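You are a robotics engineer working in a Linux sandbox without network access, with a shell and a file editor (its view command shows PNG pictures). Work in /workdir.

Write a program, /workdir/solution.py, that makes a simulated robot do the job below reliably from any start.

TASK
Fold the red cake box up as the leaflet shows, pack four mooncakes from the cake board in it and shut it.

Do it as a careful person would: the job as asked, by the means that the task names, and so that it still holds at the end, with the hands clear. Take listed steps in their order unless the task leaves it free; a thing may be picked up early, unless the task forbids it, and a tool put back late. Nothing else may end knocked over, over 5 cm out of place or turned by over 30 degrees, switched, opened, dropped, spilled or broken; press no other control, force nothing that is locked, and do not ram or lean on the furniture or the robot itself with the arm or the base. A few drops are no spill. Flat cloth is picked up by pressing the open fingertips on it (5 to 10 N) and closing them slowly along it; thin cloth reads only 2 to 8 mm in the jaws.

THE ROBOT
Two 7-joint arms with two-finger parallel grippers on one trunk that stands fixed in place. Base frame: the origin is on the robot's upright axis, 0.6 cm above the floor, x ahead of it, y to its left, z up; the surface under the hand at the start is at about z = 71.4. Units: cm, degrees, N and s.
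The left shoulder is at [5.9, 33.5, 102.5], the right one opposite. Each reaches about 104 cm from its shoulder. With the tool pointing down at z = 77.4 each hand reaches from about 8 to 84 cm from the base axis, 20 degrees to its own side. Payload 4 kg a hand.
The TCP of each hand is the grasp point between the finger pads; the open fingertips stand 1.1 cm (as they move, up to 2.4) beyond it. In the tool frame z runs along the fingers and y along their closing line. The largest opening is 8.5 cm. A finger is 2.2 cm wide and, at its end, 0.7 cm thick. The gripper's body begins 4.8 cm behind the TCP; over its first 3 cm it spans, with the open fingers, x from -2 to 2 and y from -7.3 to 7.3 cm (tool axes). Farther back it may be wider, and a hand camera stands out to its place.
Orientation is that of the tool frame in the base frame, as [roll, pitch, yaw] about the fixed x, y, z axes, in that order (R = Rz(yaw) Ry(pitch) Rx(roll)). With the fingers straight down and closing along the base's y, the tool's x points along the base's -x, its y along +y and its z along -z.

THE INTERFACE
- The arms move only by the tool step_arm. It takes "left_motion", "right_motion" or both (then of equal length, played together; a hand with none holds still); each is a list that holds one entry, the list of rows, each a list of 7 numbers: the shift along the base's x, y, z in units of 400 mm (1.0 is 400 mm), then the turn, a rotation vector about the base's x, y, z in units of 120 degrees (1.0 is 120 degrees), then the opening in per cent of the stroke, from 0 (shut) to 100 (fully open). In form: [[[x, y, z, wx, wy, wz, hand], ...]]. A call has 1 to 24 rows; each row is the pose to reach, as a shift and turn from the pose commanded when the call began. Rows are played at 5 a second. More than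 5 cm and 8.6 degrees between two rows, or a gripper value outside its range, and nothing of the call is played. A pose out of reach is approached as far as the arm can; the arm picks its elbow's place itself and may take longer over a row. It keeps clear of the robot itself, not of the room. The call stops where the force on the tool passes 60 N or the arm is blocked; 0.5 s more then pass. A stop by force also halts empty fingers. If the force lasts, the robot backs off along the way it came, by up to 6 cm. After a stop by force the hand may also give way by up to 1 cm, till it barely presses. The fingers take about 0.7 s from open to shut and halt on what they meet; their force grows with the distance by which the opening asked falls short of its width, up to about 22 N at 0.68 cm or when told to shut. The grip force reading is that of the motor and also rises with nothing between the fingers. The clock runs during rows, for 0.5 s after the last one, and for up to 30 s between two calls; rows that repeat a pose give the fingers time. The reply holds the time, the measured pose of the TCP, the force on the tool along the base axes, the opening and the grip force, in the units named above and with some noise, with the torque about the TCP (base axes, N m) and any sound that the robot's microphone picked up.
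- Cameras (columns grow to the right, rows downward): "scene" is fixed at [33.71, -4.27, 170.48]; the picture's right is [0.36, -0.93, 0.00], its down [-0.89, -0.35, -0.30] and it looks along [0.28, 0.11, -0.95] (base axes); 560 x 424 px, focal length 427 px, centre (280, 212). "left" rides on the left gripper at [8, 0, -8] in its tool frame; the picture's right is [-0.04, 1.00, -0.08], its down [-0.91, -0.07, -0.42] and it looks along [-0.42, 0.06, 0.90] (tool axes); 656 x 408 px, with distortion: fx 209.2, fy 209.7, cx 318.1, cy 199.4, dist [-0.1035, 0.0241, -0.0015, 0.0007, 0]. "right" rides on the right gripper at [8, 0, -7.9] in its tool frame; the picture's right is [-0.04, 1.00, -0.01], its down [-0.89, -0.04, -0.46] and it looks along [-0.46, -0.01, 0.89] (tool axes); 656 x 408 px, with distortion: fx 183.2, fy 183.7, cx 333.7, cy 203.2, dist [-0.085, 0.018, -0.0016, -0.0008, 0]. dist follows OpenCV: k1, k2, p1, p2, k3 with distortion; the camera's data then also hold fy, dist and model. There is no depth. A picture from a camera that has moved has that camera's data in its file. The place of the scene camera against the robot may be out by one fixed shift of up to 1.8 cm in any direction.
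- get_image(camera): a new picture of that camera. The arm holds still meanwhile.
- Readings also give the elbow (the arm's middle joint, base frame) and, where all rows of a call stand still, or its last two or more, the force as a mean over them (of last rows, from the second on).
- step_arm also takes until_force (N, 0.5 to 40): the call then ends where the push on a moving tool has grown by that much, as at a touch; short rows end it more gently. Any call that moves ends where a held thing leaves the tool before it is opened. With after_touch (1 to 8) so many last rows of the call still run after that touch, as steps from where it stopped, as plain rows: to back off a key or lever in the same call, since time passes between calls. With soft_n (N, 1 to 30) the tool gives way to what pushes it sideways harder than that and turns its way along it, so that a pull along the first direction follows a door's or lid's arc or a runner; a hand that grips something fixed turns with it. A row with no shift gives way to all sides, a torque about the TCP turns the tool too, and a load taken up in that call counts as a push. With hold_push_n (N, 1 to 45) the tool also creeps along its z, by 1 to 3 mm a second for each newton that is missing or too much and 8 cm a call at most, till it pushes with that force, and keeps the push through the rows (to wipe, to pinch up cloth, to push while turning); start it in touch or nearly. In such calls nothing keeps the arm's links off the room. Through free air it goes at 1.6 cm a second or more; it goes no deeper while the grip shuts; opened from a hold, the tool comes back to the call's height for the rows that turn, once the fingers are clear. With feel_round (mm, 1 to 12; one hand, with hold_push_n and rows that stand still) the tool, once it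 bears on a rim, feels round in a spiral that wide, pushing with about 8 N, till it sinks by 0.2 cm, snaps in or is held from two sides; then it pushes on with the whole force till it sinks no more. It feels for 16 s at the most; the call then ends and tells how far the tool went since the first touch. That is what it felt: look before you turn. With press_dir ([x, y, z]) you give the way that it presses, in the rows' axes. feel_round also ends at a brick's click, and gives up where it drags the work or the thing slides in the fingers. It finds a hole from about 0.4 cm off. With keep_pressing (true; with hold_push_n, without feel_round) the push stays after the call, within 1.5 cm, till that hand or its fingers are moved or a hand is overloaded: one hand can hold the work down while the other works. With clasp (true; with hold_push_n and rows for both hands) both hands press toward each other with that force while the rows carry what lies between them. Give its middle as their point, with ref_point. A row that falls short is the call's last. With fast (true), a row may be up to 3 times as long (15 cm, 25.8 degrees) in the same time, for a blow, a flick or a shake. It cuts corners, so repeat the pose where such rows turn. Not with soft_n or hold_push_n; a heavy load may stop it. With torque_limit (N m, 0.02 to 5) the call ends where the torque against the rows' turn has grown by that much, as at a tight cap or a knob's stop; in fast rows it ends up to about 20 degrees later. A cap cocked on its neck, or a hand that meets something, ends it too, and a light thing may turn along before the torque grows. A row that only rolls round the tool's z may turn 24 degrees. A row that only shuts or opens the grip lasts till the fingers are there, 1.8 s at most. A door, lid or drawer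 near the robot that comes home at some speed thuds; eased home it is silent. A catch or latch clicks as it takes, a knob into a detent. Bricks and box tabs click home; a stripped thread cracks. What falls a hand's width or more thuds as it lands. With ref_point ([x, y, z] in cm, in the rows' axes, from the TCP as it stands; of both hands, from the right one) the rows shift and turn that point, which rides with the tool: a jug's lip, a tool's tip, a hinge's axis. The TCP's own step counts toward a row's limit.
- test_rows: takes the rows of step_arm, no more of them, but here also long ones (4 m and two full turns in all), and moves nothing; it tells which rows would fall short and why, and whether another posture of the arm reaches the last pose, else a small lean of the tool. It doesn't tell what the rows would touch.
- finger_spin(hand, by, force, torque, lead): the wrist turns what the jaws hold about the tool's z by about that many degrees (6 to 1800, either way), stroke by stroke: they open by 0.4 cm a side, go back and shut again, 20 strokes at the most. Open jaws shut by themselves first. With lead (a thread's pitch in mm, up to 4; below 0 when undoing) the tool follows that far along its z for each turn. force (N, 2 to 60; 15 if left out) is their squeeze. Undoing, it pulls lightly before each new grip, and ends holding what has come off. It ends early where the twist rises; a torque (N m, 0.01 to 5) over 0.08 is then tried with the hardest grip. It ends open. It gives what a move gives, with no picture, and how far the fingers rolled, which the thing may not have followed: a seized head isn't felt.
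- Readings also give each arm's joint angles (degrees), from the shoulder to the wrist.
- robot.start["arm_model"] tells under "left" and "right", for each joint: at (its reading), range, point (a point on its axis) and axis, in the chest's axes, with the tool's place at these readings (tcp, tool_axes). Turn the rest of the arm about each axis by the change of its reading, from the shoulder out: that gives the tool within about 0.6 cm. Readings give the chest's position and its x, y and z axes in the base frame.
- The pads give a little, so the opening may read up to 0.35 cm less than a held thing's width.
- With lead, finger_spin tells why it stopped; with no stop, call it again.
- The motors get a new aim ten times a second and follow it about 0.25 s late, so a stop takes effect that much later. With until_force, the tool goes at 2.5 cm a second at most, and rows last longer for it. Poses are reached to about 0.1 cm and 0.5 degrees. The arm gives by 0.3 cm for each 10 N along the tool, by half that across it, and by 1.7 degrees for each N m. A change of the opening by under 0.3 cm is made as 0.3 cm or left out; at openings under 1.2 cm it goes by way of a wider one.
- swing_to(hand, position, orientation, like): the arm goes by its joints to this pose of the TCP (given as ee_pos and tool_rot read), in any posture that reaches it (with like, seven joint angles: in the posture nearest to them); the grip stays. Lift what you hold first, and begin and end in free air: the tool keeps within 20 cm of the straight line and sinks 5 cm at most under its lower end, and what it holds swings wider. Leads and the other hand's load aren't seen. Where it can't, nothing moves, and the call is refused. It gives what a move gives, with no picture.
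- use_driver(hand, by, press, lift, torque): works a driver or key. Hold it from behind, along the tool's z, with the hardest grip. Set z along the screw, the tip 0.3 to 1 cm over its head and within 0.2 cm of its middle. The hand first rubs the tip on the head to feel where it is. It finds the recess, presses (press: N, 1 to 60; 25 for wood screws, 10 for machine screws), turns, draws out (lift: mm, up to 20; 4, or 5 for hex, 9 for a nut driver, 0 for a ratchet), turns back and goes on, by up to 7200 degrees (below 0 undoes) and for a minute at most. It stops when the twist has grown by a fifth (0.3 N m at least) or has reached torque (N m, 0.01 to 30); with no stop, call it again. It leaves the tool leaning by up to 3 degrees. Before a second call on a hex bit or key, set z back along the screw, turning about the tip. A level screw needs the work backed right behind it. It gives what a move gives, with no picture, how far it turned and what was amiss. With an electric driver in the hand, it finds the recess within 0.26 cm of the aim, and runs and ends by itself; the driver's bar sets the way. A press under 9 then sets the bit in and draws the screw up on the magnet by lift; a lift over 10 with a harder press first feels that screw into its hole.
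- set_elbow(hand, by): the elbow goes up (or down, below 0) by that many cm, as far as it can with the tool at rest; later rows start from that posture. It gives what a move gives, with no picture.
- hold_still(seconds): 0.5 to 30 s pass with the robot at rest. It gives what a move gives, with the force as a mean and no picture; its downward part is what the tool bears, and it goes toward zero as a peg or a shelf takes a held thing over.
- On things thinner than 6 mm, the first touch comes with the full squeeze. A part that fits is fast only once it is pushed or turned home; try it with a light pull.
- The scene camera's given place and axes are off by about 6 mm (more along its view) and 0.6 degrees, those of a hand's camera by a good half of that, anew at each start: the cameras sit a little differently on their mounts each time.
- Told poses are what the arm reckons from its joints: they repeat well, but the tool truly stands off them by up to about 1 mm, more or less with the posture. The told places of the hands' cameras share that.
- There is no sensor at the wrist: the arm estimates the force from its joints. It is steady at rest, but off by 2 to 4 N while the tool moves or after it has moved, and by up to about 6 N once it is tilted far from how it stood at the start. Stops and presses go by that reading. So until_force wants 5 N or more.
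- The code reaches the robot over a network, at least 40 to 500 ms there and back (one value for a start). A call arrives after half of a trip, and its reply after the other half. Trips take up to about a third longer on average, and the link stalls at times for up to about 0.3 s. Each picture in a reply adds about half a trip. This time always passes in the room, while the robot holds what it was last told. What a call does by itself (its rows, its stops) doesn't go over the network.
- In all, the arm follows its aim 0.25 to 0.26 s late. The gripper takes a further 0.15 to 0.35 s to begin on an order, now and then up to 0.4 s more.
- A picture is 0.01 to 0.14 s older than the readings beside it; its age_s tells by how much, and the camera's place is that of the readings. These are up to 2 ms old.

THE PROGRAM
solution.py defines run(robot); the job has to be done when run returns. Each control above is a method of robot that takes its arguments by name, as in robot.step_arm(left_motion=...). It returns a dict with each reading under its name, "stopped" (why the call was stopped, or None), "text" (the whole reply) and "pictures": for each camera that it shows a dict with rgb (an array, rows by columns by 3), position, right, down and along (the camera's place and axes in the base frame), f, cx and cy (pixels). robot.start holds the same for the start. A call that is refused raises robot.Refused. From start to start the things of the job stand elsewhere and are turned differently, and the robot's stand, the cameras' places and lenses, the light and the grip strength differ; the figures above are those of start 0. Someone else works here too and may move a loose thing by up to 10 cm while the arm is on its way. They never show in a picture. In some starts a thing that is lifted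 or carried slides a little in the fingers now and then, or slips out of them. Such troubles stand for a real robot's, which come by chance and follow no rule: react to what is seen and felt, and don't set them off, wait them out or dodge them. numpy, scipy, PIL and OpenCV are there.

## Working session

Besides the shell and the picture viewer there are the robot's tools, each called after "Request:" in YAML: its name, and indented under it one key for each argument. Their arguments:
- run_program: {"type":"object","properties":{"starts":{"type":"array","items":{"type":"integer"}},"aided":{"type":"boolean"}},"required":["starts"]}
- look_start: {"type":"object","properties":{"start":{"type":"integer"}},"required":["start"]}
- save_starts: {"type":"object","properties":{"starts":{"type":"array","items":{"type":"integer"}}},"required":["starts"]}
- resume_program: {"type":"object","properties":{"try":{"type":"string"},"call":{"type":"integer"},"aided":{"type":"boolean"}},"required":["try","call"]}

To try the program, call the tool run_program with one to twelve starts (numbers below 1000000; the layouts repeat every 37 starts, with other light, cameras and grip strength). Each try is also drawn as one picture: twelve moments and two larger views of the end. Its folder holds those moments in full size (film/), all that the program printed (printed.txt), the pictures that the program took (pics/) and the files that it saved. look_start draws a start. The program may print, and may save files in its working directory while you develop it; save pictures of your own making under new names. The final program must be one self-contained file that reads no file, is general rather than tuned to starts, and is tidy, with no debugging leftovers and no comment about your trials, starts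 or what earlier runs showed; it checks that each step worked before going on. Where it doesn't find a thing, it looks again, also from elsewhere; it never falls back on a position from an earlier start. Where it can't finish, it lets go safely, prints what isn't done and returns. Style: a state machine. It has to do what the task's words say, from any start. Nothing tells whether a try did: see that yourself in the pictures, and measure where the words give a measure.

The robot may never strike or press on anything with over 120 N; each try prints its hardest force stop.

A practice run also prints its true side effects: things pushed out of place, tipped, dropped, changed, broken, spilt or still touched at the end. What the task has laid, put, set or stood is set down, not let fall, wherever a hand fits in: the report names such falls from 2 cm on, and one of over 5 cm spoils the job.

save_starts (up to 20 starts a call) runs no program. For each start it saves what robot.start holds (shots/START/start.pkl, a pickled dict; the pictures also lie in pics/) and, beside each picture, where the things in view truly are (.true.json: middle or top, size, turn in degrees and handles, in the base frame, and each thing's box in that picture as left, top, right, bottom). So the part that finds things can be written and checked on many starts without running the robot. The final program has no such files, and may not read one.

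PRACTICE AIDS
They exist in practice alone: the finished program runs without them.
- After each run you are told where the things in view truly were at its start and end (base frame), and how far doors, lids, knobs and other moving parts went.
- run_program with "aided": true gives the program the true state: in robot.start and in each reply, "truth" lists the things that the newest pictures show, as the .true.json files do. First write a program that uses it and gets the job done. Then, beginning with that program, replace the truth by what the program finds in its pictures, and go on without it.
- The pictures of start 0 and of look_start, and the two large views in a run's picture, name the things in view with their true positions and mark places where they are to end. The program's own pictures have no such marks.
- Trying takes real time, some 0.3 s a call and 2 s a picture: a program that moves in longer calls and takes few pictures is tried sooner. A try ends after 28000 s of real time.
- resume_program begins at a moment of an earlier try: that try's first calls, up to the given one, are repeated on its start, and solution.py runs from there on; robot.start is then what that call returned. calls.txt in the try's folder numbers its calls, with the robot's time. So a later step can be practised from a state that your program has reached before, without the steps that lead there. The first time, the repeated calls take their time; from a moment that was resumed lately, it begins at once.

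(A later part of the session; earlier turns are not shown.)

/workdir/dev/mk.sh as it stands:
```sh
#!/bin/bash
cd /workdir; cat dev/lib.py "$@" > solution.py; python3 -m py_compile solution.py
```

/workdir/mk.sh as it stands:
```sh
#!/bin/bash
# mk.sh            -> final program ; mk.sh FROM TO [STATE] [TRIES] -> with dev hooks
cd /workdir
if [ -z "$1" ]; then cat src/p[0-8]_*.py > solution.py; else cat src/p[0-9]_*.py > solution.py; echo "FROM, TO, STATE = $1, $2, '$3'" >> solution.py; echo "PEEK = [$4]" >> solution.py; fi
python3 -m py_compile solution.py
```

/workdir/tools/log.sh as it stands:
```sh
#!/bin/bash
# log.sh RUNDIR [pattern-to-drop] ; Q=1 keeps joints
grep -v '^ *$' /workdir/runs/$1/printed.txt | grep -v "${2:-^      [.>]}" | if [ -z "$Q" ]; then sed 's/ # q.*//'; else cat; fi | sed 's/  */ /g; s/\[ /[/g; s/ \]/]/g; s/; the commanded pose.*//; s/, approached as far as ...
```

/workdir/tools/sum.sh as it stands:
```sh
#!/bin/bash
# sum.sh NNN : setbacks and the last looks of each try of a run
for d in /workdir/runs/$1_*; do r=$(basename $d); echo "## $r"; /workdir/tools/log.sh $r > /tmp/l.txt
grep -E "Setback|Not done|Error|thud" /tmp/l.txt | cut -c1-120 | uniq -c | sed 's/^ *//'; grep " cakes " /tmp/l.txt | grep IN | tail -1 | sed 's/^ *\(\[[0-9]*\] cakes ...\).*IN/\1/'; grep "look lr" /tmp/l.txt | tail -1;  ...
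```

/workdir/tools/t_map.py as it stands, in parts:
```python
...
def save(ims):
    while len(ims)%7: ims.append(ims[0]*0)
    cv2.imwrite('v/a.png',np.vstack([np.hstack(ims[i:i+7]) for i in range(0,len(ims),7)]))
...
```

View /workdir/runs/109_start166/film.png

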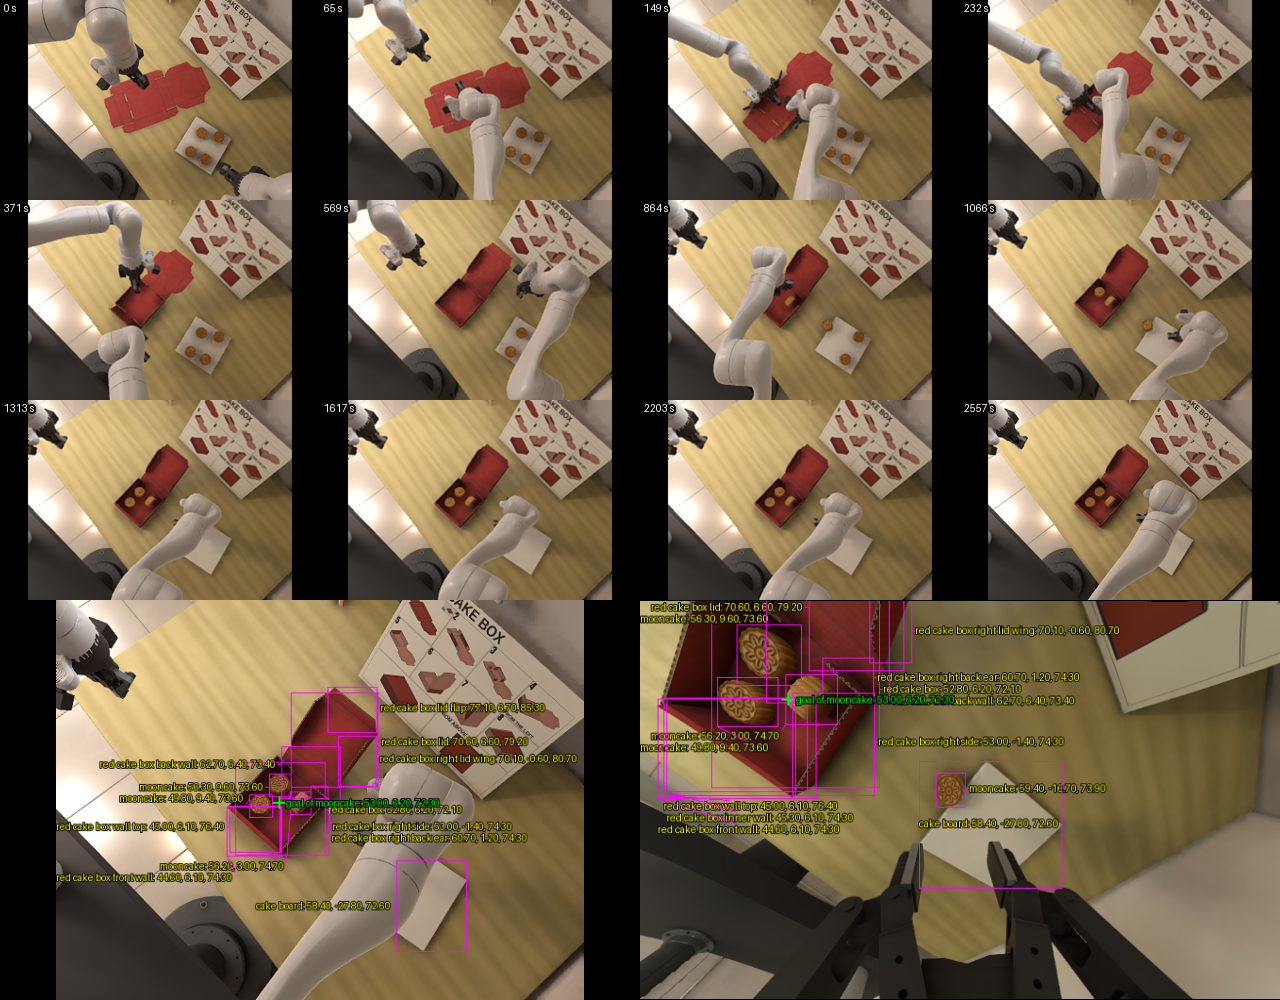

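```bash
cd /workdir && cp solution.py v/final_109.py && cat src/p7_pack.py && cat tools/sq.py && sed -n '400,403p' runs/109_start166/calls.txt | cut -c1-600
```

```text
class Packing(Workplace):
    """The state that packs the cakes, one at a time, with the right hand."""

    SLOTS = vec((-3.2, 3.5), (3.2, 3.5), (-3.2, -2.95), (3.2, -2.95))
    WALLS = along_outline([(-7.5, -7.3), (7.5, -7.3), (7.5, 7.7), (-7.5, 7.7)], 0.5)[0]
    CAKE_LOOKOUTS = ((62, -18), (50, -20), (70, -6), (42, -6), (62, -28))
    NOTCH = 0.04
    LIGHT_GRIP, FIRM_GRIP = 0.65, 2.5   # N
    sample_cake = None
    rounds = 0

    def in_box(self, point):
        return np.all(abs((point - self.box.origin) @ self.box.axes[:, :2]) < SIDE_X)

    def see_cakes(self):
        """The cakes that the right hand's camera shows, wherever they stand.

        One that is not clearly on the board gets a height that suits both board and table.
        """
        view, table_z = self.view(RIGHT), self.box['z']
        height = table_z + BOARD + CAKE_HEIGHT / 2
        self.sample_cake = self.sample_cake or typical_cake(view, height)
        if not self.sample_cake:
            return []
        board, cakes = np.median(self.sample_cake.surroundings, 0), []
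        for patch in spot_cakes(view, height, self.sample_cake.colour):
            on_board = np.mean(np.linalg.norm(patch.surroundings - board, axis=1) < 0.15) > 0.45
            base = CARD if self.in_box(patch.place) else BOARD if on_board else 0.6 * BOARD
            doubts = 0.5 * (not on_board) + 5 * (not patch.patterned)
            cakes.append(Cake(*measure_cake(view, vec(*patch.place[:2], table_z + base)), doubts))
        return cakes

    def search_cakes(self):
        """Cakes outside the box. Those that show no pattern count only when there are no others."""
        sightings = []
        for x, y in self.CAKE_LOOKOUTS:
            self.arms.travel(RIGHT, self.arms.reaching(RIGHT, vec(x, y, self.box['z'] + 22), upright(-X)))
            cakes = [cake for cake in self.see_cakes() if not self.in_box(cake.foot)]
            if any(cake.doubts < 1 for cake in cakes):
                return cakes
            sightings += cakes
        require(sightings, 'there is no further cake in sight')
        return [max(sightings, key=lambda a: sum(np.linalg.norm(a.foot - b.foot) < 1.2 for b in sightings))]

    def look_into_box(self):
        """The free slots, the cakes in the box, and those of them that are off the slots."""
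        self.park(LEFT)
        box = self.look(LEFT)
        if not self.sample_cake:
            return self.SLOTS, [], []
        self.arms.travel(RIGHT, self.arms.reaching(RIGHT, box.point(4, 0, 17), upright(-box.ex)))
        cakes = [cake for cake in self.see_cakes() if self.in_box(cake.foot)]
        slots = placed(self.SLOTS, box.pose)[0]
        distances = np.array([np.linalg.norm(slots - cake.foot[:2], axis=1) for cake in cakes]).reshape(-1, 4)
        seated = distances < 1.3
        return self.SLOTS[~seated.any(0)], cakes, [c for c, s in zip(cakes, seated.any(1)) if not s]

    def finger_room(self, cake, cakes, rotation):
        """How far the fingers, on either side of a cake, are from the other cakes and the walls."""
        rims = [other.foot[:2] + CAKE_RADIUS * ROUND for other in cakes if other is not cake]
        obstacles = np.vstack([placed(self.WALLS, self.box.pose)[0], *rims])
        fingers = cake.foot + lattice([0], vec(-1, 1) * (CAKE_RADIUS + 1.2), [0, -2]).reshape(-1, 3) @ rotation.T
        return np.linalg.norm(fingers[:, None, :2] - obstacles, axis=-1).min()

    def plan_grip(self, cake, cakes):
        """The awkwardness and rotation of the best grip on a cake: pads level, fingers clear."""
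        def rated(azimuth, level):
            above, plumb = cake.foot + 9 * Z, upright(heading(azimuth))
            rotation = self.arms.in_reach(RIGHT, above, plumb, plumb[:, 1]) if level else plumb
            rotation = self.arms.in_reach(RIGHT, above, rotation)
            faults = vec(max(2.8 - self.finger_room(cake, cakes, rotation), 0), *rotation[2, :2] * (2, 6))
            return faults @ faults + abs(azimuth - 45) / 300, rotation

        return min((rated(azimuth, level) for azimuth in range(-45, 136, 10) for level in (False, True)), key=first)

    def around(self, foot, rotation, gap):
        """The pose that has the pads beside a cake which stands at foot; leaning fingers stay higher."""
        height = CAKE_HEIGHT / 2 + abs(rotation[2, :2]) @ (0.6, 0.8)
        return Pose(foot + height * Z + 0.5 * rotation[:, 2], rotation, gap)

    def come_over(self, cake, cakes):
        """Bring the open fingers to just over a cake, looking on the way whether all is as it was."""
        for _ in range(TRIES):
            rotation = self.plan_grip(cake, cakes)[1]
            room = min(self.finger_room(cake, cakes, rotation), 2)
            for above, gap in (9 * Z, STROKE), (3.5 * rotation[:, 2] / rotation[2, 2], 6.5):
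                before = cake.foot
                self.arms.travel(RIGHT, self.around(before + above, rotation, gap))
                cakes = self.see_cakes()
                require(cakes, 'the cake has gone')
                cake = min(cakes, key=lambda c: np.linalg.norm(c.foot - before))
                if np.linalg.norm(cake.foot - before) > 1.5 or self.finger_room(cake, cakes, rotation) < room - 0.6:
                    break
            else:
                return cake._replace(foot=(cake.foot + before) / 2), rotation
        raise Setback('the cake does not stay in its place')

    def squeezes(self, count):
        """Readings of the right hand's grip force, each taken at rest."""
        for _ in range(count):
            self.arms.wait(0.5)
            yield self.arms.squeeze(RIGHT)

    def touch(self):
        """The right hand's grip force, or 0 where it is too faint to tell."""
        force = np.mean([*self.squeezes(5)]) if any(force > 0.25 for force in self.squeezes(2)) else 0
        return force if force > 0.33 else 0

    def take_cake(self, choice, cakes):
        """Close the fingers, little by little, on the handiest cake of choice, till they can lift it.

        A soft cake gives way rather than push back, so two faint touches count as one light grip.
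        """
        def awkwardness(cake):
            return cake.doubts + self.plan_grip(cake, cakes)[0] + np.linalg.norm(cake.foot - origin) / 40

        arms, origin = self.arms, self.box.origin
        cake, rotation = self.come_over(min(choice, key=awkwardness), cakes)
        width = np.clip(2 * cake.radius + 0.65, 5, 5.5)
        grip = self.around(cake.foot, rotation, width)
        wide = grip.opened(width + 1.2)
        arms.travel(RIGHT, wide.shifted(-3.5 * rotation[:, 2]), wide, step=0.8)
        felt = 0
        for gap in np.arange(width + 0.3, width - 1.3, -self.NOTCH):
            arms.move(RIGHT, grip.opened(gap + 0.5), grip.opened(gap), dwell=2)
            force = self.touch()
            felt += force
            if force and felt > self.LIGHT_GRIP:
                if self.comes_along():
                    return cake, grip.opened(gap)
                require(force < self.FIRM_GRIP, 'the cake slips out of a firm grip')
                arms.grip(RIGHT, wide.gap, dwell=4)
                arms.travel(RIGHT, wide, step=0.8)
        raise Setback('there is no cake between the fingers')

    def check_hold(self):
        if not any(force > 0.3 for force in self.squeezes(8)):
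            raise Slipped('the cake is not between the fingers')

    def comes_along(self):
        """Lift the hand a little and tell whether the cake is still in it."""
        try:
            self.arms.move(RIGHT, self.arms.aim[RIGHT].shifted(2.4 * Z), step=0.8, dwell=5, carrying=True)
            self.check_hold()
        except Slipped:
            return False
        return True

    def carry_in(self, cake, slot):
        """Carry the cake low over the table, lift it over the wall and set it down in the slot."""
        arms = self.arms
        _, taken, gap = arms.aim[RIGHT]
        rotation = arms.in_reach(RIGHT, self.box.point(*slot, 4), upright(unit(self.box.ey - self.box.ex)))
        dip = CAKE_RADIUS * np.linalg.norm((rotation @ taken[2])[:2])

        def over(x, y, z, wider=0):
            return self.around(self.box.point(x, y, z), rotation, gap + wider)

        if self.in_box(cake.foot):
            arms.move(RIGHT, arms.aim[RIGHT].shifted(1.2 * Z), over(*slot, 4), step=1, carrying=True)
        else:
            lifted = self.around(vec(*cake.foot[:2], self.box['z'] + 4.8), taken, gap)
            arms.move(RIGHT, lifted, over(13, slot[1], 4.8 + dip), step=2, carrying=True)
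            before = self.look(LEFT).origin
            high = 5.3 + dip + before[2] + BOARD - cake.foot[2]
            arms.move(RIGHT, over(11, slot[1], high), over(4, slot[1], high), over(*slot, high - 1),
                      step=2, carrying=True)
            require(np.linalg.norm(self.look(LEFT).origin - before) < 1.5, 'the box has been moved')
        self.check_hold()
        arms.move(RIGHT, over(*slot, CARD - 0.1), step=0.6, dwell=1)
        arms.move(RIGHT, over(*slot, CARD - 0.1, 0.8), dwell=3)
        arms.move(RIGHT, arms.aim[RIGHT].shifted(-8 * rotation[:, 2]), step=1.5)

    def put_back(self, grip):
        above = (pose.shifted((self.box['z'] + 7 - pose.tip[2]) * Z) for pose in (self.arms.aim[RIGHT], grip))
        self.arms.move(RIGHT, *above, grip, step=1)

    def pack_cakes(self):
        free, inside, astray = self.look_into_box()
        if not len(free):
            return None
        self.rounds += 1
        require(self.rounds <= 3 * len(self.SLOTS), 'the cakes do not get into their places')
        cakes = inside if astray else self.search_cakes()
        cake, grip = self.take_cake(astray or cakes, cakes)
        try:
            self.carry_in(cake, free[0])
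        except Setback as trouble:
            if not isinstance(trouble, Slipped):
                self.put_back(grip)
            raise
        return AGAIN


import sys,re,numpy as np
for r in sys.argv[1:]:
    print('##',r)
    L=open(f'/workdir/runs/{r}/printed.txt').read().split('\n')
    i0=[i for i,l in enumerate(L) if l.startswith('=== 19')]
    if not i0: continue
    out=[];gap=None;n=0
    for l in L[i0[0]:]:
        m=re.search(r'\.\[(\d+)\] r .*gap (\S+) (\S+)',l)
        if m: gap=m.group(2)
        if l.startswith('==='):
            if out: print(' '.join(out)); out=[]
            n=0
        m=re.match(r'\s+sq(\d) (.*)',l)
        if m:
            v=[float(x) for x in m.group(2).split()]
            if m.group(1)=='2':
                n+=1
                if max(v)<=0.25: out.append('.')
            elif m.group(1)=='5': out.append(f'{gap}:{np.mean(v):.2f}±{np.std(v):.2f}')
            else: out.append(f'H{v}')
        if 'Setback' in l: out.append('SETBACK '+l[-30:])
        if 'left the tool' in l: out.append('LEFT')
    if out: print(' '.join(out))
400 725.4 s hold_still
401 727.8 s step_arm
402 730.9 s step_arm
403 732.4 s step_arm
```

```bash
cd /workdir && ./mk.sh 0 19 "" "" && awk '$2>640 && $2<1000' runs/109_start166/calls.txt | awk '{printf "%s:%s ", $1, substr($4,1,1)}' | cut -c1-2500; echo; ls runs/109_start166/pics | grep png | tr '\n' ' ' | cut -c1500-3200
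```

```text
336:h 337:h 338:s 339:h 340:h 341:s 342:h 343:h 344:s 345:h 346:h 347:s 348:h 349:h 350:s 351:h 352:h 353:s 354:h 355:h 356:s 357:h 358:h 359:s 360:h 361:h 362:s 363:h 364:h 365:s 366:h 367:h 368:h 369:h 370:h 371:h 372:s 373:h 374:h 375:h 376:h 377:h 378:h 379:s 380:h 381:h 382:h 383:h 384:h 385:h 386:s 387:h 388:h 389:s 390:g 391:s 392:g 393:h 394:h 395:h 396:h 397:h 398:h 399:h 400:h 401:s 402:s 403:s 404:g 405:s 406:s 407:g 408:s 409:g 410:s 411:g 412:s 413:g 414:s 415:s 416:h 417:h 418:s 419:h 420:h 421:s 422:h 423:h 424:s 425:h 426:h 427:s 428:h 429:h 430:s 431:h 432:h 433:s 434:h 435:h 436:h 437:h 438:h 439:h 440:s 441:h 442:h 443:s 444:h 445:h 446:h 447:h 448:h 449:h 450:s 451:h 452:h 453:s 454:h 455:h 456:h 457:h 458:h 459:h 460:s 461:h 462:h 463:s 464:h 465:h 466:s 467:h 468:h 469:h 470:h 471:h 472:h 473:h 474:s 475:h 476:h 477:h 478:h 479:h 480:h 481:h 482:h 483:s 484:s 485:s 486:h 487:h 488:h 489:h 490:h 491:h 492:s 493:h 494:h 495:h 496:h 497:h 498:h 499:s 500:h 501:s 502:g 503:s 504:g 505:h 506:h 507:h 508:h 509:h 510:h 511:h 512:h 513:s 514:s 515:s 516:g 517:s 518:g 519:s 520:g 521:s 522:g 523:s 524:g 525:s 526:s 527:h 528:h 529:s 530:h 531:h 532:s 533:h 534:h 535:s 536:h 537:h 538:s 539:h 540:h 541:s 542:h 543:h 544:h 545:h 546:h 547:h 548:s 549:h 550:h 551:s 552:h 553:h 554:s 555:h 556:h 557:s 558:h 559:h 560:h 561:h 562:h 563:h 564:s 565:h 566:h 567:s 568:h 569:h 570:s 571:h 572:h 573:h 574:h 575:h 576:h 577:s 578:h 579:h 580:s 581:h 582:h 583:h 584:h 585:h 586:h 587:s 588:h 589:h 590:h 591:h 592:h 593:h 594:h 595:h 596:s 597:s 598:s 599:h 600:h 601:h 602:h 603:h 604:h 605:s 606:h 607:h 608:h 609:h 

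9_right.png 791_right.png 793_right.png 795_right.png 
```

Request:
run_program:
  starts: [166,169]
  aided: true

```text
start 166: the program ran to its end; ended at 1214 s after 772 calls; force stops 0; side effects: none; picture: runs/110_start166/film.png
truly, at the start (base frame, cm): red cake box middle [55.1, 5.8, 72.1], turned -116.0 degrees; mooncake middle [64.8, -29.5, 74.4], turned -26.0 degrees; red cake box inside top [55.2, 5.8, 72.3], turned -116.0 degrees; mooncake middle [53.8, -31.3, 74.4], turned 52.0 degrees; mooncake middle [61.1, -22.9, 74.4], turned 24.0 degrees; mooncake middle [51.8, -24.7, 74.4], turned 12.0 degrees; cake board middle [58.1, -27.1, 72.6], turned 9.0 degrees; red cake box front wall middle [45.8, 10.5, 72.1], turned to -0.0 degrees (shut 90.0, open 0.0); red cake box left side middle [59.5, 14.6, 72.1], turned to 0.0 degrees (shut 90.0, open 0.0); red cake box right side middle [50.7, -2.9, 72.1], turned to 0.0 degrees (shut 90.0, open 0.0); red cake box wall top middle [43.6, 11.6, 72.1], turned to -0.0 degrees (shut 90.0, open 0.0); red cake box back wall middle [64.3, 1.2, 72.1], turned to -0.0 degrees (shut 90.0, open 0.0); red cake box left front ear middle [50.0, 19.3, 72.1], turned to -0.0 degrees (shut 90.0, open 0.0); red cake box inner wall middle [41.4, 12.7, 72.1], turned to 0.0 degrees (shut 90.0, open 0.0); red cake box right front ear middle [41.3, 1.8, 72.1], turned to -0.0 degrees (shut 90.0, open 0.0); red cake box left back ear middle [68.6, 10.0, 72.1], turned to 0.0 degrees (shut 90.0, open 0.0)
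truly, at the end (base frame, cm): red cake box middle [52.9, 5.9, 72.1], turned -89.0 degrees; mooncake middle [56.3, 9.1, 73.6], turned -11.0 degrees; red cake box inside top [53.0, 5.9, 72.3], turned -89.0 degrees; mooncake middle [56.3, 2.6, 73.6], turned -10.0 degrees; mooncake middle [49.9, 8.9, 73.6], turned 54.0 degrees; mooncake middle [49.9, 2.5, 73.6], turned -33.0 degrees; red cake box wall top middle [45.0, 5.7, 76.4], turned to 89.8 degrees (shut 90.0, open 0.0); red cake box right side middle [53.0, -1.8, 74.3], turned to 89.6 degrees (shut 90.0, open 0.0); red cake box right back ear middle [60.8, 0.8, 74.3], turned to 89.8 degrees (shut 90.0, open 0.0); red cake box inner wall middle [45.4, 5.7, 74.3], turned to 89.2 degrees (shut 90.0, open 0.0); red cake box front wall middle [44.7, 5.7, 74.3], turned to 89.3 degrees (shut 90.0, open 0.0); red cake box right lid wing middle [70.1, -1.0, 80.7], turned to 92.6 degrees (shut 90.0, open 0.0); red cake box left side middle [52.8, 13.5, 74.3], turned to 89.8 degrees (shut 90.0, open 0.0); red cake box back wall middle [62.8, 6.0, 73.4], turned to 36.4 degrees (shut 90.0, open 0.0); red cake box left back ear middle [60.6, 11.2, 74.3], turned to 90.5 degrees (shut 90.0, open 0.0); red cake box lid middle [70.7, 6.1, 79.2], turned to -0.2 degrees (shut 90.0, open 0.0)
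truly, parts that move: red cake box front wall turns from 90 (shut) to 0 (open) degrees: -0 at the start, -0 to 90.6 on the way, 89.3 at the end; red cake box left side turns from 90 (shut) to 0 (open) degrees: 0 at the start, 0 to 154.1 on the way, 89.8 at the end; red cake box right side turns from 90 (shut) to 0 (open) degrees: 0 at the start, 0 to 155.1 on the way, 89.6 at the end; red cake box wall top turns from 90 (shut) to 0 (open) degrees: -0 at the start, -0 to 93.8 on the way, 89.8 at the end; red cake box back wall turns from 90 (shut) to 0 (open) degrees: -0 at the start, -0.5 to 81.5 on the way, 36.4 at the end; red cake box left front ear turns from 90 (shut) to 0 (open) degrees: -0 at the start, -56.9 to 157 on the way, 89.5 at the end; red cake box inner wall turns from 90 (shut) to 0 (open) degrees: 0 at the start, 0 to 135.9 on the way, 89.2 at the end; red cake box right front ear turns from 90 (shut) to 0 (open) degrees: -0 at the start, -60.5 to 156.5 on the way, 89.5 at the end

start 169: the program ran to its end; ended at 1147 s after 627 calls; force stops 0; side effects: none; picture: runs/110_start169/film.png
truly, at the start (base frame, cm): red cake box middle [53.5, 0.3, 71.7], turned -69.0 degrees; mooncake middle [49.8, -31.0, 74.1], turned 31.0 degrees; red cake box inside top [53.7, 0.4, 71.8], turned -69.0 degrees; mooncake middle [47.7, -20.6, 74.1], turned 11.0 degrees; mooncake middle [59.9, -28.0, 74.1], turned -124.0 degrees; mooncake middle [57.5, -21.7, 74.1], turned -175.0 degrees; red cake box left side middle [50.0, 9.5, 71.7], turned to 0.0 degrees (shut 90.0, open 0.0); red cake box left front ear middle [40.2, 5.7, 71.7], turned to -0.0 degrees (shut 90.0, open 0.0); cake board middle [54.2, -24.4, 72.1], turned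 -88.0 degrees; red cake box front wall middle [43.9, -3.4, 71.7], turned to -0.0 degrees (shut 90.0, open 0.0); red cake box wall top middle [41.5, -4.3, 71.7], turned to -0.0 degrees (shut 90.0, open 0.0); red cake box inner wall middle [39.3, -5.2, 71.7], turned to 0.0 degrees (shut 90.0, open 0.0); red cake box left back ear middle [59.6, 13.1, 71.7], turned to 0.0 degrees (shut 90.0, open 0.0); red cake box back wall middle [63.1, 4.0, 71.7], turned to -0.0 degrees (shut 90.0, open 0.0); red cake box right side middle [57.0, -8.8, 71.7], turned to 0.0 degrees (shut 90.0, open 0.0); red cake box right front ear middle [47.2, -12.6, 71.7], turned to -0.0 degrees (shut 90.0, open 0.0)
truly, at the end (base frame, cm): red cake box middle [51.6, 6.8, 71.7], turned -88.0 degrees; mooncake middle [55.2, 10.3, 73.1], turned 12.0 degrees; red cake box inside top [51.8, 6.9, 71.8], turned -88.0 degrees; mooncake middle [55.2, 3.9, 73.1], turned 156.0 degrees; mooncake middle [48.7, 10.2, 73.1], turned -123.0 degrees; mooncake middle [48.7, 3.8, 73.1], turned 32.0 degrees; red cake box wall top middle [43.8, 6.6, 76.0], turned to 85.7 degrees (shut 90.0, open 0.0); red cake box right side middle [51.9, -0.8, 73.8], turned to 89.8 degrees (shut 90.0, open 0.0); red cake box right back ear middle [59.6, 1.9, 73.8], turned to 90.7 degrees (shut 90.0, open 0.0); red cake box inner wall middle [44.2, 6.6, 73.9], turned to 93.3 degrees (shut 90.0, open 0.0); red cake box front wall middle [43.5, 6.6, 73.8], turned to 89.3 degrees (shut 90.0, open 0.0); red cake box right lid wing middle [68.9, 0.2, 80.2], turned to 92.9 degrees (shut 90.0, open 0.0); red cake box left side middle [51.4, 14.5, 73.8], turned to 90.7 degrees (shut 90.0, open 0.0); red cake box left back ear middle [59.2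, 12.3, 73.8], turned to 91.6 degrees (shut 90.0, open 0.0); red cake box back wall middle [61.5, 7.1, 72.9], turned to 36.2 degrees (shut 90.0, open 0.0); red cake box lid middle [69.5, 7.4, 78.7], turned to -0.2 degrees (shut 90.0, open 0.0)
truly, parts that move: red cake box left side turns from 90 (shut) to 0 (open) degrees: 0 at the start, 0 to 156.7 on the way, 90.7 at the end; red cake box left front ear turns from 90 (shut) to 0 (open) degrees: -0 at the start, -65.6 to 159.4 on the way, 89.6 at the end; red cake box front wall turns from 90 (shut) to 0 (open) degrees: -0 at the start, -0 to 90.7 on the way, 89.3 at the end; red cake box wall top turns from 90 (shut) to 0 (open) degrees: -0 at the start, -0 to 89.5 on the way, 85.7 at the end; red cake box inner wall turns from 90 (shut) to 0 (open) degrees: 0 at the start, 0 to 133.8 on the way, 93.3 at the end; red cake box left back ear turns from 90 (shut) to 0 (open) degrees: 0 at the start, -65.5 to 161.4 on the way, 91.6 at the end; red cake box back wall turns from 90 (shut) to 0 (open) degrees: -0 at the start, -0.3 to 81.3 on the way, 36.2 at the end; red cake box right side turns from 90 (shut) to 0 (open) degrees: 0 at the start, 0 to 155 on the way, 89.8 at the end
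```

```bash
cd /workdir && python3 tools/sq.py 110_start166 110_start169; W=300 tools/sum.sh 110; grep -h "=== 19" runs/110_*/printed.txt
```

```text
## 110_start166
. . . . . . . . . . . . . . 4.75:0.80±0.26 H[0.0, 0.2, 0.1, 0.1, 0.0, 0.1, 0.0, 0.1] . 4.69:0.68±0.15 H[0.9] H[0.8]
. . . . . . 5.04:0.22±0.24 . . . . 4.84:0.34±0.16 . 4.84:0.72±0.41 H[0.1, 0.0, 0.0, 0.0, 0.0, 0.0, 0.0, 0.1] 4.8:0.18±0.07 4.73:0.78±0.19 H[0.1, 0.0, 0.0, 0.0, 0.0, 0.0, 0.2, 0.0] 4.73:1.22±0.26 H[0.0, 0.1, 0.1, 0.0, 0.0, 0.2, 0.1, 0.1] 4.69:1.00±0.33 H[1.0] H[1.0]
. . . . . . 5.04:0.18±0.16 . . . . 4.88:0.24±0.08 . 4.8:0.62±0.23 . 4.75:0.80±0.37 H[0.6] H[0.5]
. . . . . . 5.08:0.18±0.13 . 4.95:0.42±0.17 . . . 4.8:0.42±0.28 H[0.0, 0.1, 0.1, 0.1, 0.0, 0.2, 0.1, 0.0] 4.8:0.82±0.27 H[0.0, 0.0, 0.2, 0.2, 0.1, 0.0, 0.0, 0.1] 4.75:0.78±0.23 H[0.0, 0.1, 0.1, 0.0, 0.0, 0.0, 0.2, 0.1] 4.75:0.22±0.17 4.73:0.94±0.08 H[1.0] H[0.6]
## 110_start169
. . . . . . . . . . . . . . . 4.72:0.58±0.30 4.68:0.74±0.21 H[0.4] H[1.0]
. . . . . . . . . . . . . . 4.75:0.86±0.28 H[0.6] H[1.0]
. . . . . . . . . . . . . . 4.75:0.44±0.19 4.75:0.22±0.10 4.68:0.84±0.34 H[0.9] H[0.4]
. . . . . . . . . . . . . . . 4.75:0.90±0.19 H[1.0] H[0.8]
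## 110_start166
[772] cakes 4/4 [-3.3 3.4 1.7] [3.2 3.4 1.7] [-3.1 -3. 1.7] [3.3 -3.1 1.7]
 [321] look lr [52.8 5.9 -88.9] err [-0. -0.14] 0.4 ag [0.89 0.95 0.89 0.95] ba=36/nan fl=40/nan 
## 110_start169
[627] cakes 4/4 [-3.3 3.6 1.6] [3.1 3.5 1.6] [-3.3 -2.9 1.6] [3.1 -3. 1.6]
 [316] look lr [51.5 6.9 -88.4] err [-0.04 -0.16] -0.3 ag [0.88 0.88 0.89 0.88] ba=34/nan fl=80/nan 
=== 19 pack the cakes (after call 321)
=== 19 pack the cakes (after call 410)
=== 19 pack the cakes (after call 547)
=== 19 pack the cakes (after call 633)
=== 19 pack the cakes (after call 768)
=== 19 pack the cakes (after call 316)
=== 19 pack the cakes (after call 395)
=== 19 pack the cakes (after call 465)
=== 19 pack the cakes (after call 550)
=== 19 pack the cakes (after call 623)
```

```bash
cd /workdir && ls -d runs/*start145; python3 tools/sq.py $(ls runs | grep start145) 095_start111 095_start118 095_start120 095_start123 095_start129 095_start147 096_start142 2>&1 | sed 's/\(\. \)\{5,\}/... /' | cut -c1-260
```

```text
runs/085_start145
runs/092_start145
runs/093_start145
runs/094_start145
runs/095_start145
## 085_start145
## 092_start145
... 4.68:0.68±0.26 H[0.1, 1.2] H[0.6]
... 4.72:0.60±0.28 4.64:0.72±0.26 H[0.7] H[0.6]
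... 4.72:0.50±0.26 4.72:0.76±0.42 H[0.8] H[0.0, 0.7]
... 4.72:0.38±0.13 . 4.64:0.58±0.24 4.64:0.62±0.20 4.6:1.08±0.29 H[1.0] H[1.2]
## 093_start145
## 094_start145
## 095_start145
... 4.68:0.58±0.17 4.64:0.56±0.36 H[0.5] H[0.6]
... 4.72:0.50±0.42 4.64:0.64±0.16 H[0.5] H[0.5]
... 4.68:0.70±0.09 H[0.5] H[0.5]
... 4.76:0.46±0.26 . 4.68:0.58±0.32 H[0.0, 0.5] H[0.5]
## 095_start111
... 5.2:0.76±0.29 H[0.6] H[0.6]
... 5.16:1.38±0.04 H[1.2] H[1.5]
... 5.2:0.28±0.19 . 5.16:2.12±0.13 H[2.2] H[2.2]
... 5.16:0.12±0.10 . 5.12:1.56±0.19 H[0.8] H[1.0]
## 095_start118
5.31:0.04±0.05 . . . . 5.12:0.24±0.17 . . . . 4.93:0.18±0.21 . . . 4.8:0.08±0.07 4.8:0.80±0.30 H[0.4] H[0.9]
... 5.04:0.06±0.05 . 4.96:0.12±0.04 4.83:0.30±0.11 . 4.8:2.68±0.26 H[2.8] H[2.0]
. . . 5.28:0.02±0.04 . 5.2:0.04±0.05 5.12:0.10±0.11 . 5.09:0.12±0.10 . . 4.88:0.04±0.05 4.88:0.52±0.17 4.83:0.86±0.16 H[1.5] H[0.6]
... 5.12:0.20±0.13 5.09:0.22±0.24 . 5.04:0.30±0.18 . . 4.88:0.30±0.26 4.88:0.30±0.14 4.83:2.18±0.15 H[2.2] H[2.7]
## 095_start120
... 4.8:1.16±0.27 H[1.0] H[0.8]
5.36:0.06±0.05 ... 4.8:0.18±0.04 . 4.76:1.84±0.22 H[1.9] H[1.5]
... 4.89:0.22±0.10 . 4.84:0.48±0.07 4.8:2.14±0.22 H[1.7] H[1.8]
... 4.89:0.18±0.15 . 4.8:1.60±0.22 H[1.4] H[1.4]
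## 095_start123
... 5.12:0.86±0.12 H[1.2] H[0.6]
... 5.08:0.88±0.22 H[0.3, 0.7] H[0.4]
... 5.08:0.86±0.36 H[0.6] H[0.8]
... 5.12:0.82±0.35 H[0.8] H[0.0, 0.6]
## 095_start129
... 5.0:0.04±0.05 . . . 4.79:0.38±0.20 4.79:0.36±0.16 H[0.1, 0.2, 0.1, 0.1, 0.1, 0.1, 0.1, 0.0] 4.72:1.62±0.20 H[1.1] H[1.3]
... 5.04:0.06±0.05 5.0:0.12±0.15 4.93:0.06±0.05 . . 4.79:0.94±0.17 H[0.1, 0.3, 0.4] H[1.1]
5.29:0.06±0.05 ... 4.79:0.96±0.19 H[1.0] H[0.8]
... 5.0:0.06±0.05 5.0:0.02±0.04 . 4.97:0.02±0.04 . . 4.79:1.28±0.23 H[1.5] H[1.4]
SETBACK  the lid": the lid is not shut
## 095_start147
. 5.28:0.10±0.11 ... 4.67:0.26±0.22 4.67:0.52±0.29 4.65:1.86±0.19 H[1.6] H[2.0]
. 5.28:0.10±0.00 . . 5.15:0.10±0.15 5.12:0.12±0.12 . 5.05:0.18±0.17 4.95:0.08±0.12 . 4.88:0.08±0.07 . . 4.8:0.12±0.10 . . 4.65:0.74±0.05 H[0.8] H[0.3, 1.0]
. . 5.28:0.14±0.14 . 5.12:0.24±0.28 5.12:0.16±0.22 . . . 4.95:0.08±0.07 ... 4.6:0.78±0.07 H[0.4] H[0.8]
5.28:0.20±0.35 . 5.2:0.08±0.07 5.15:0.24±0.17 5.2:0.08±0.07 . 5.08:0.06±0.08 . 4.95:0.08±0.16 ... 4.75:0.06±0.08 . 4.65:0.76±0.39 H[1.0] H[0.3, 1.0]
## 096_start142
... 4.75:0.42±0.25 . 4.72:1.12±0.37 H[0.5] H[1.3]
... 4.91:0.10±0.06 . . . 4.72:0.88±0.28 H[0.7] H[1.4]
... 4.88:0.72±0.16 H[0.0, 0.1, 0.0, 0.1, 0.2, 0.1, 0.1, 0.0] 4.84:1.02±0.17 H[0.2, 0.0, 0.0, 0.0, 0.0, 0.1, 0.0, 0.1] 4.84:1.34±0.28 H[0.0, 0.0, 0.0, 0.1, 0.0, 0.0, 0.0, 0.0] 4.81:2.04±0.37 H[1.8] H[2.0]
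... 4.81:0.52±0.16 4.75:1.64±0.24 H[1.6] H[1.6]
```

```bash
cd /workdir && diff runs/092_start145/solution.py runs/093_start145/solution.py | head -40; grep -v '^ *$' runs/093_start145/printed.txt | grep -v "^      [.>]" | cut -c1-220 | tail -30; cat src/p1_x_cakes.py
```

```text
1631,1725d1630
< # ======================= development hooks
< import pickle, os, traceback
< np.set_printoptions(precision=2, suppress=True, linewidth=220)
< TN = {'front wall': 'front', 'wall top': 'rim', 'inner wall': 'inner', 'back wall': 'back', 'lid flap': 'flap', 'left lid wing': 'left wing', 'right lid wing': 'right wing'}
< def short(n): return ''.join(w[0] for w in n.split()).upper() if ' ' in n else n[:2]
< class Spy:
<     def __init__(s, r): s.r = r; s.start = r.start; s.Refused = r.Refused; s.n = 0; s.th = {}; s.cakes = []; s.pics = []; s.log = []
<     def __getattr__(s, k):
<         def f(**kw):
<             rep = getattr(s.r, k)(**kw); s.n += 1
<             if k == 'get_image':
<                 s.pics.append((kw['camera'], s.n, rep['pictures'][kw['camera']]['position']))
<                 t = rep.get('truth') or []
<                 if isinstance(t, dict): t = t.get('things', t)
<                 s.cakes = [q for q in t if q['name'] == 'mooncake']
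<                 for q in t: n = q['name'].replace('red cake box ', ''); s.th[TN.get(n, n)] = q
<             else:
<                 s.th = {}; s.pics = []
<                 t = [l for l in rep['text'].split('\n') if not l.startswith(('left_', 'right_', 'chest', 'time'))]
<                 t = [l for l in t if re.search('stopped|reach|heard|clear|short|block', l)]
<                 if t: print(f'   [{s.n}] !!', ' | '.join(t)[:260])
<             return rep
<         return f
< def truth_pose(th):
<     PIV = {'left side': (-7.65, 0), 'right side': (7.65, 0), 'front': (0, -8.15), 'back': (0, 8.15)}
<     m = [v for k, v in PIV.items() if k in th]; w = [th[k]['pivot'][:2] for k in PIV if k in th]
<     if 'red cake box' in th: m.append((0, 0)); w.append(th['red cake box']['centre'][:2])
<     if len(m) < 2: return None
<     m = np.array(m, float); w = np.array(w); mc = m - m.mean(0); wc = w - w.mean(0)
<     a = np.degrees(np.arctan2((mc[:, 0] * wc[:, 1] - mc[:, 1] * wc[:, 0]).sum(), (mc * wc).sum()))
<     return vec(*(w.mean(0) - turn(Z, a)[:2, :2] @ m.mean(0)), a)
< _look = Workplace.look; _agree = View.agreement; AG = []
< def agreement(v, b): a = _agree(v, b); AG.append(a); return a
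< View.agreement = agreement
< def look(self, *hands, **kw):
<     r = self.robot; prior = self.box; AG.clear(); r.pics = []; loose = set(self.loose)
<     try: return _look(self, *hands, **kw)
<     finally:
<         tp = truth_pose(r.th); b = self.box; ang = {k: v['now'] for k, v in r.th.items() if 'now' in v}
CAKE 4.7
4.350/4.40:0.0 4.337/4.40:0.1 4.325/4.28:0.1 4.312/4.28:0.1 4.300/4.28:0.0 4.287/4.28:0.1 4.275/4.28:0.1 4.262/4.24:0.0 4.250/4.24:0.1 4.237/4.20:0.0 4.225/4.20:0.1 4.212/4.20:0.1 4.200/4.20:0.0 4.187/4.24:0.1 4.175/4.16
CAKE 4.7
4.350/4.32:0.1 4.337/4.32:0.1 4.325/4.32:0.1 4.312/4.32:0.1 4.300/4.32:0.1 4.287/4.32:0.1 4.275/4.32:0.1 4.262/4.24:0.1 4.250/4.24:0.0 4.237/4.24:0.0 4.225/4.20:0.1 4.212/4.24:0.1 4.200/4.16:0.0 4.187/4.20:0.1 4.175/4.20
CAKE 4.7
4.712/4.72:0.1 4.700/4.72:0.0 4.687/4.68:0.8 4.675/4.72:0.6 4.662/4.72:0.2 4.650/4.72:0.7 4.637/4.72:0.1 4.625/4.60:0.7 4.612/4.64:0.8 4.600/4.64:0.7 4.587/4.60:0.9 4.575/4.64:0.8 4.562/4.56:0.9 4.550/4.59:0.8 4.537/4.60
CAKE_RADIUS, CAKE_HEIGHT, BOARD = 2.5, 2.6, 1.2
SIGHT, CELL = 36, 0.4   # how far around its aim a picture is searched, and in what steps
ROUND = polar(np.arange(0, 360, 15)).T
Cake = collections.namedtuple('Cake', 'foot radius doubts')
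Patch = collections.namedtuple('Patch', 'place colour surroundings patterned')


def colour_gap(a, b):
    """How unlike two cake colours are; their blue is faint, and counts for less."""
    return np.linalg.norm((a - b) * (1, 0.6), axis=-1)


def level_grid(middle, reach, step):
    span = np.arange(-round(reach / step), round(reach / step) + 1) * step
    return lattice(span, span, [0])[:, :, 0] + middle


def ring(grid, radius):
    """For each cell of a grid, the values that lie on a circle around it."""
    return np.array([np.roll(grid, step, (0, 1)) for step in np.round(ROUND * radius / CELL).astype(int)])


def relief(view, cells):
    """The fine play of light and shade on a level grid, such as a cake's pattern makes."""
    light = np.log(view.colours(view.rgb, cells, 0).sum(-1) + 18)
    return ndimage.gaussian_filter(light, 1) - ndimage.gaussian_filter(light, 2.5)


def is_patterned(view, top):
    cells = level_grid(top, 2.5, CELL / 3)
    return np.median(abs(relief(view, cells)[np.linalg.norm(cells - top, axis=-1) < 1.5])) > 0.009


def rate_tops(view, middle, colour):
    """Rate each cell as the middle of a cake's top by its pattern, which shows even on wood of its colour."""
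    cells = level_grid(middle, SIGHT, CELL / 3)
    slopes = np.stack(np.gradient(relief(view, cells)), -1) @ polar(np.arange(0, 180, 30))
    busy = ndimage.gaussian_filter(abs(slopes), (3, 3, 0)).min(-1)
    chroma = ndimage.gaussian_filter(view.colours(view.chroma, cells, 9), (2, 2, 0))
    like = (np.clip(busy / 0.005 - 1, 0, 1) * np.clip(2 - colour_gap(chroma, colour) / 0.15, 0, 1))[::3, ::3]
    return ndimage.uniform_filter(like, 9) - np.median(ring(like, 3.7), 0)


def spot_cakes(view, height, colour=None):
    """Find round patches of a cake's size at this height, the clearest first.

    With no colour given, a patch has to be golden brown against something pale.
    """
    middle, to_top = view.aimed_at(height), CAKE_HEIGHT / 2 * Z
    cells = level_grid(middle, SIGHT, CELL)
    chroma = view.colours(view.chroma, cells)

    def unlike(a, b):
        return np.clip(np.linalg.norm(a - b, axis=-1) / 0.2 - 0.5, 0, 1)

    inner, outer = ring(chroma, 1.6), ring(chroma, 3.7)
    own = np.median(inner, 0)
    score = unlike(outer, own).mean(0) - unlike(inner, own).mean(0) / 3
    score -= ndimage.uniform_filter(1 - abs(sample(view.score, view.project(cells), order=0)), 18) / 2
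    if colour is None:
        redder, bluer = np.moveaxis(own - outer, -1, 0)
        pale = np.clip(np.minimum(redder, -2 * bluer - redder) / 0.2, 0, 1).mean(0)
        score -= np.maximum(0.8 - pale, 0) / 2
    else:
        score -= np.maximum(colour_gap(own, colour) - 0.12, 0)
        score = np.maximum(score, rate_tops(view, middle + to_top, colour) - 0.03)
    score, found = np.nan_to_num(score), []
    while score.max() > 0.8:
        i, j = np.unravel_index(score.argmax(), score.shape)
        near = np.linalg.norm(cells - cells[i, j], axis=-1) < 4
        place = cells[near & (score > score[i, j] - 0.1)].mean(0)
        found.append(Patch(place, own[i, j], outer[:, i, j], is_patterned(view, place + to_top)))
        score[near] = 0
    return found


def typical_cake(view, height):
    """A patch to tell cakes by: the clearest that bears a pattern and has its like near it."""
    patches = [patch for patch in spot_cakes(view, height) if patch.patterned]

    def alike(a, b):
        return a is not b and colour_gap(a.colour, b.colour) < 0.15 and np.linalg.norm(a.place - b.place) < 18

    return next((a for a in patches if any(alike(a, b) for b in patches)), None)


def measure_cake(view, foot):
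    """The foot and radius of an upright cylinder, fitted to the cake that stands at about this place."""
    radius, steps = CAKE_RADIUS, np.arange(-1.2, 1.21, 0.05)
    spokes = np.column_stack([polar(np.arange(0, 360, 5)).T, np.zeros(72)])
    terms = np.column_stack([spokes[:, :2], np.ones(72)])
    for _ in range(3):
        rim = foot + radius * spokes
        rim[:, 2] += CAKE_HEIGHT * (((rim - view.eye) * spokes).sum(1) > 0)
        chroma = view.colours(view.chroma, rim[:, None] + steps[:, None] * spokes[:, None], 0)
        slope = np.linalg.norm(ndimage.gaussian_filter(chroma, (1, 2, 0), order=(0, 1, 0)), axis=-1)
        offsets, weights = steps[(slope / (1 + steps ** 2)).argmax(1)], slope.max(1) / slope.max()
        shift = optimize.least_squares(lambda p: weights * (terms @ p - offsets), np.zeros(3),
                                       loss='soft_l1', f_scale=0.05).x
        foot, radius = foot + vec(*shift[:2], 0), radius + shift[2]
    return foot, radius
```

```bash
cd /workdir && ls runs/109_start166/pics | grep png | sort -n | tr '\n' ' ' | sed 's/.png//g' | cut -c600-1500; grep get_image runs/109_start166/calls.txt | awk '$1>315 && $1<530 {printf "%s ", $1}'
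```

```text
7_right 369_right 438_left 440_left 452_left 455_right 458_right 460_right 462_right 553_left 555_left 568_left 570_right 572_right 574_right 576_right 681_left 683_left 689_left 691_right 693_right 695_right 697_right 779_left 781_left 787_left 789_right 791_right 793_right 795_right 1080_left 1082_right 1084_right 1087_right 1089_right 1238_left 1240_right 1242_right 1244_right 1246_right 1422_left 1424_right 1426_right 1428_right 1430_right 1668_left 1670_right 1672_right 1674_right 1676_right 
316 318 320 322 324 390 392 404 407 409 411 413 502 504 516 518 520 522 524 
```

```bash
cd /workdir && python3 - <<'EOF'
from PIL import Image
d='runs/109_start166/pics/'
names=['438_left','440_left','553_left','555_left','570_right','795_right']
im=Image.new('RGB',(1312,1224))
for i,n in enumerate(names):
    p=Image.open(d+n+'.png')
    if 'left' in n: p=p.crop((328,40,656,244)).resize((656,408),Image.LANCZOS)
    im.paste(p,(i%2*656,i//2*408))
im.save('v/a.png')
EOF
```

```text
(no output)
```

View /workdir/v/a.png

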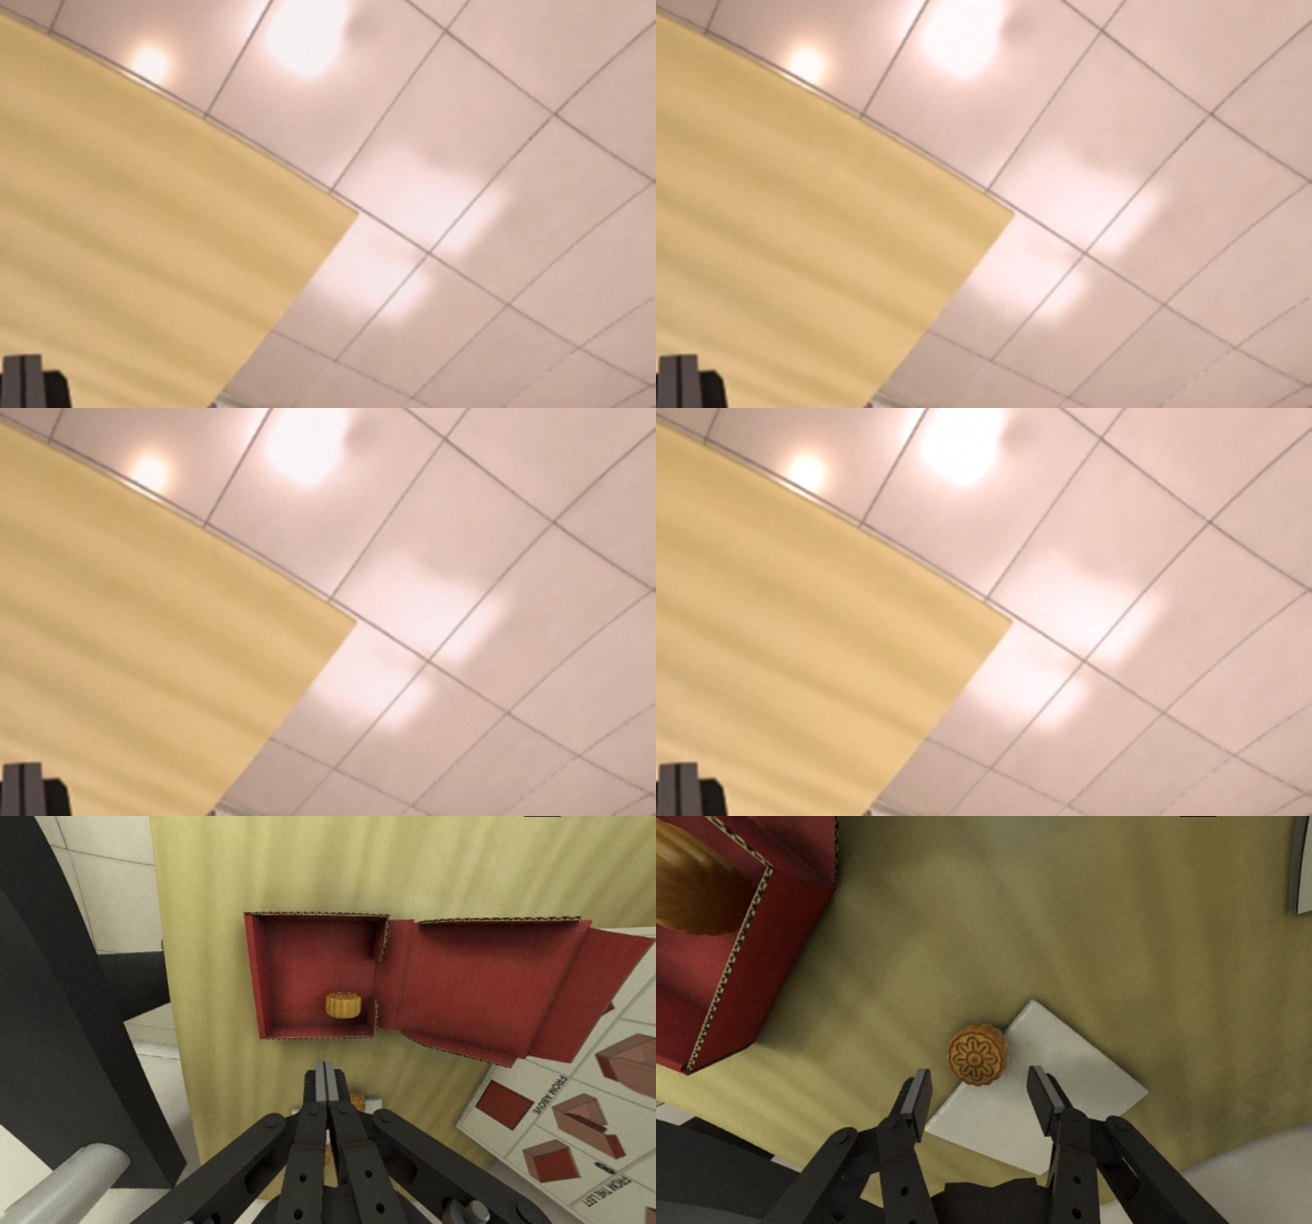

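```bash
cd /workdir && python3 - <<'EOF'
from PIL import Image
d='runs/109_start166/pics/'
names=['438_left','440_left','553_left','555_left','681_left','683_left']
im=Image.new('RGB',(1200,800))
for i,n in enumerate(names):
    p=Image.open(d+n+'.png').crop((10,60,210,260)).resize((400,400),Image.LANCZOS)
    im.paste(p,(i//2*400,i%2*400))
im.save('v/a.png')
EOF
```

```text
(no output)
```

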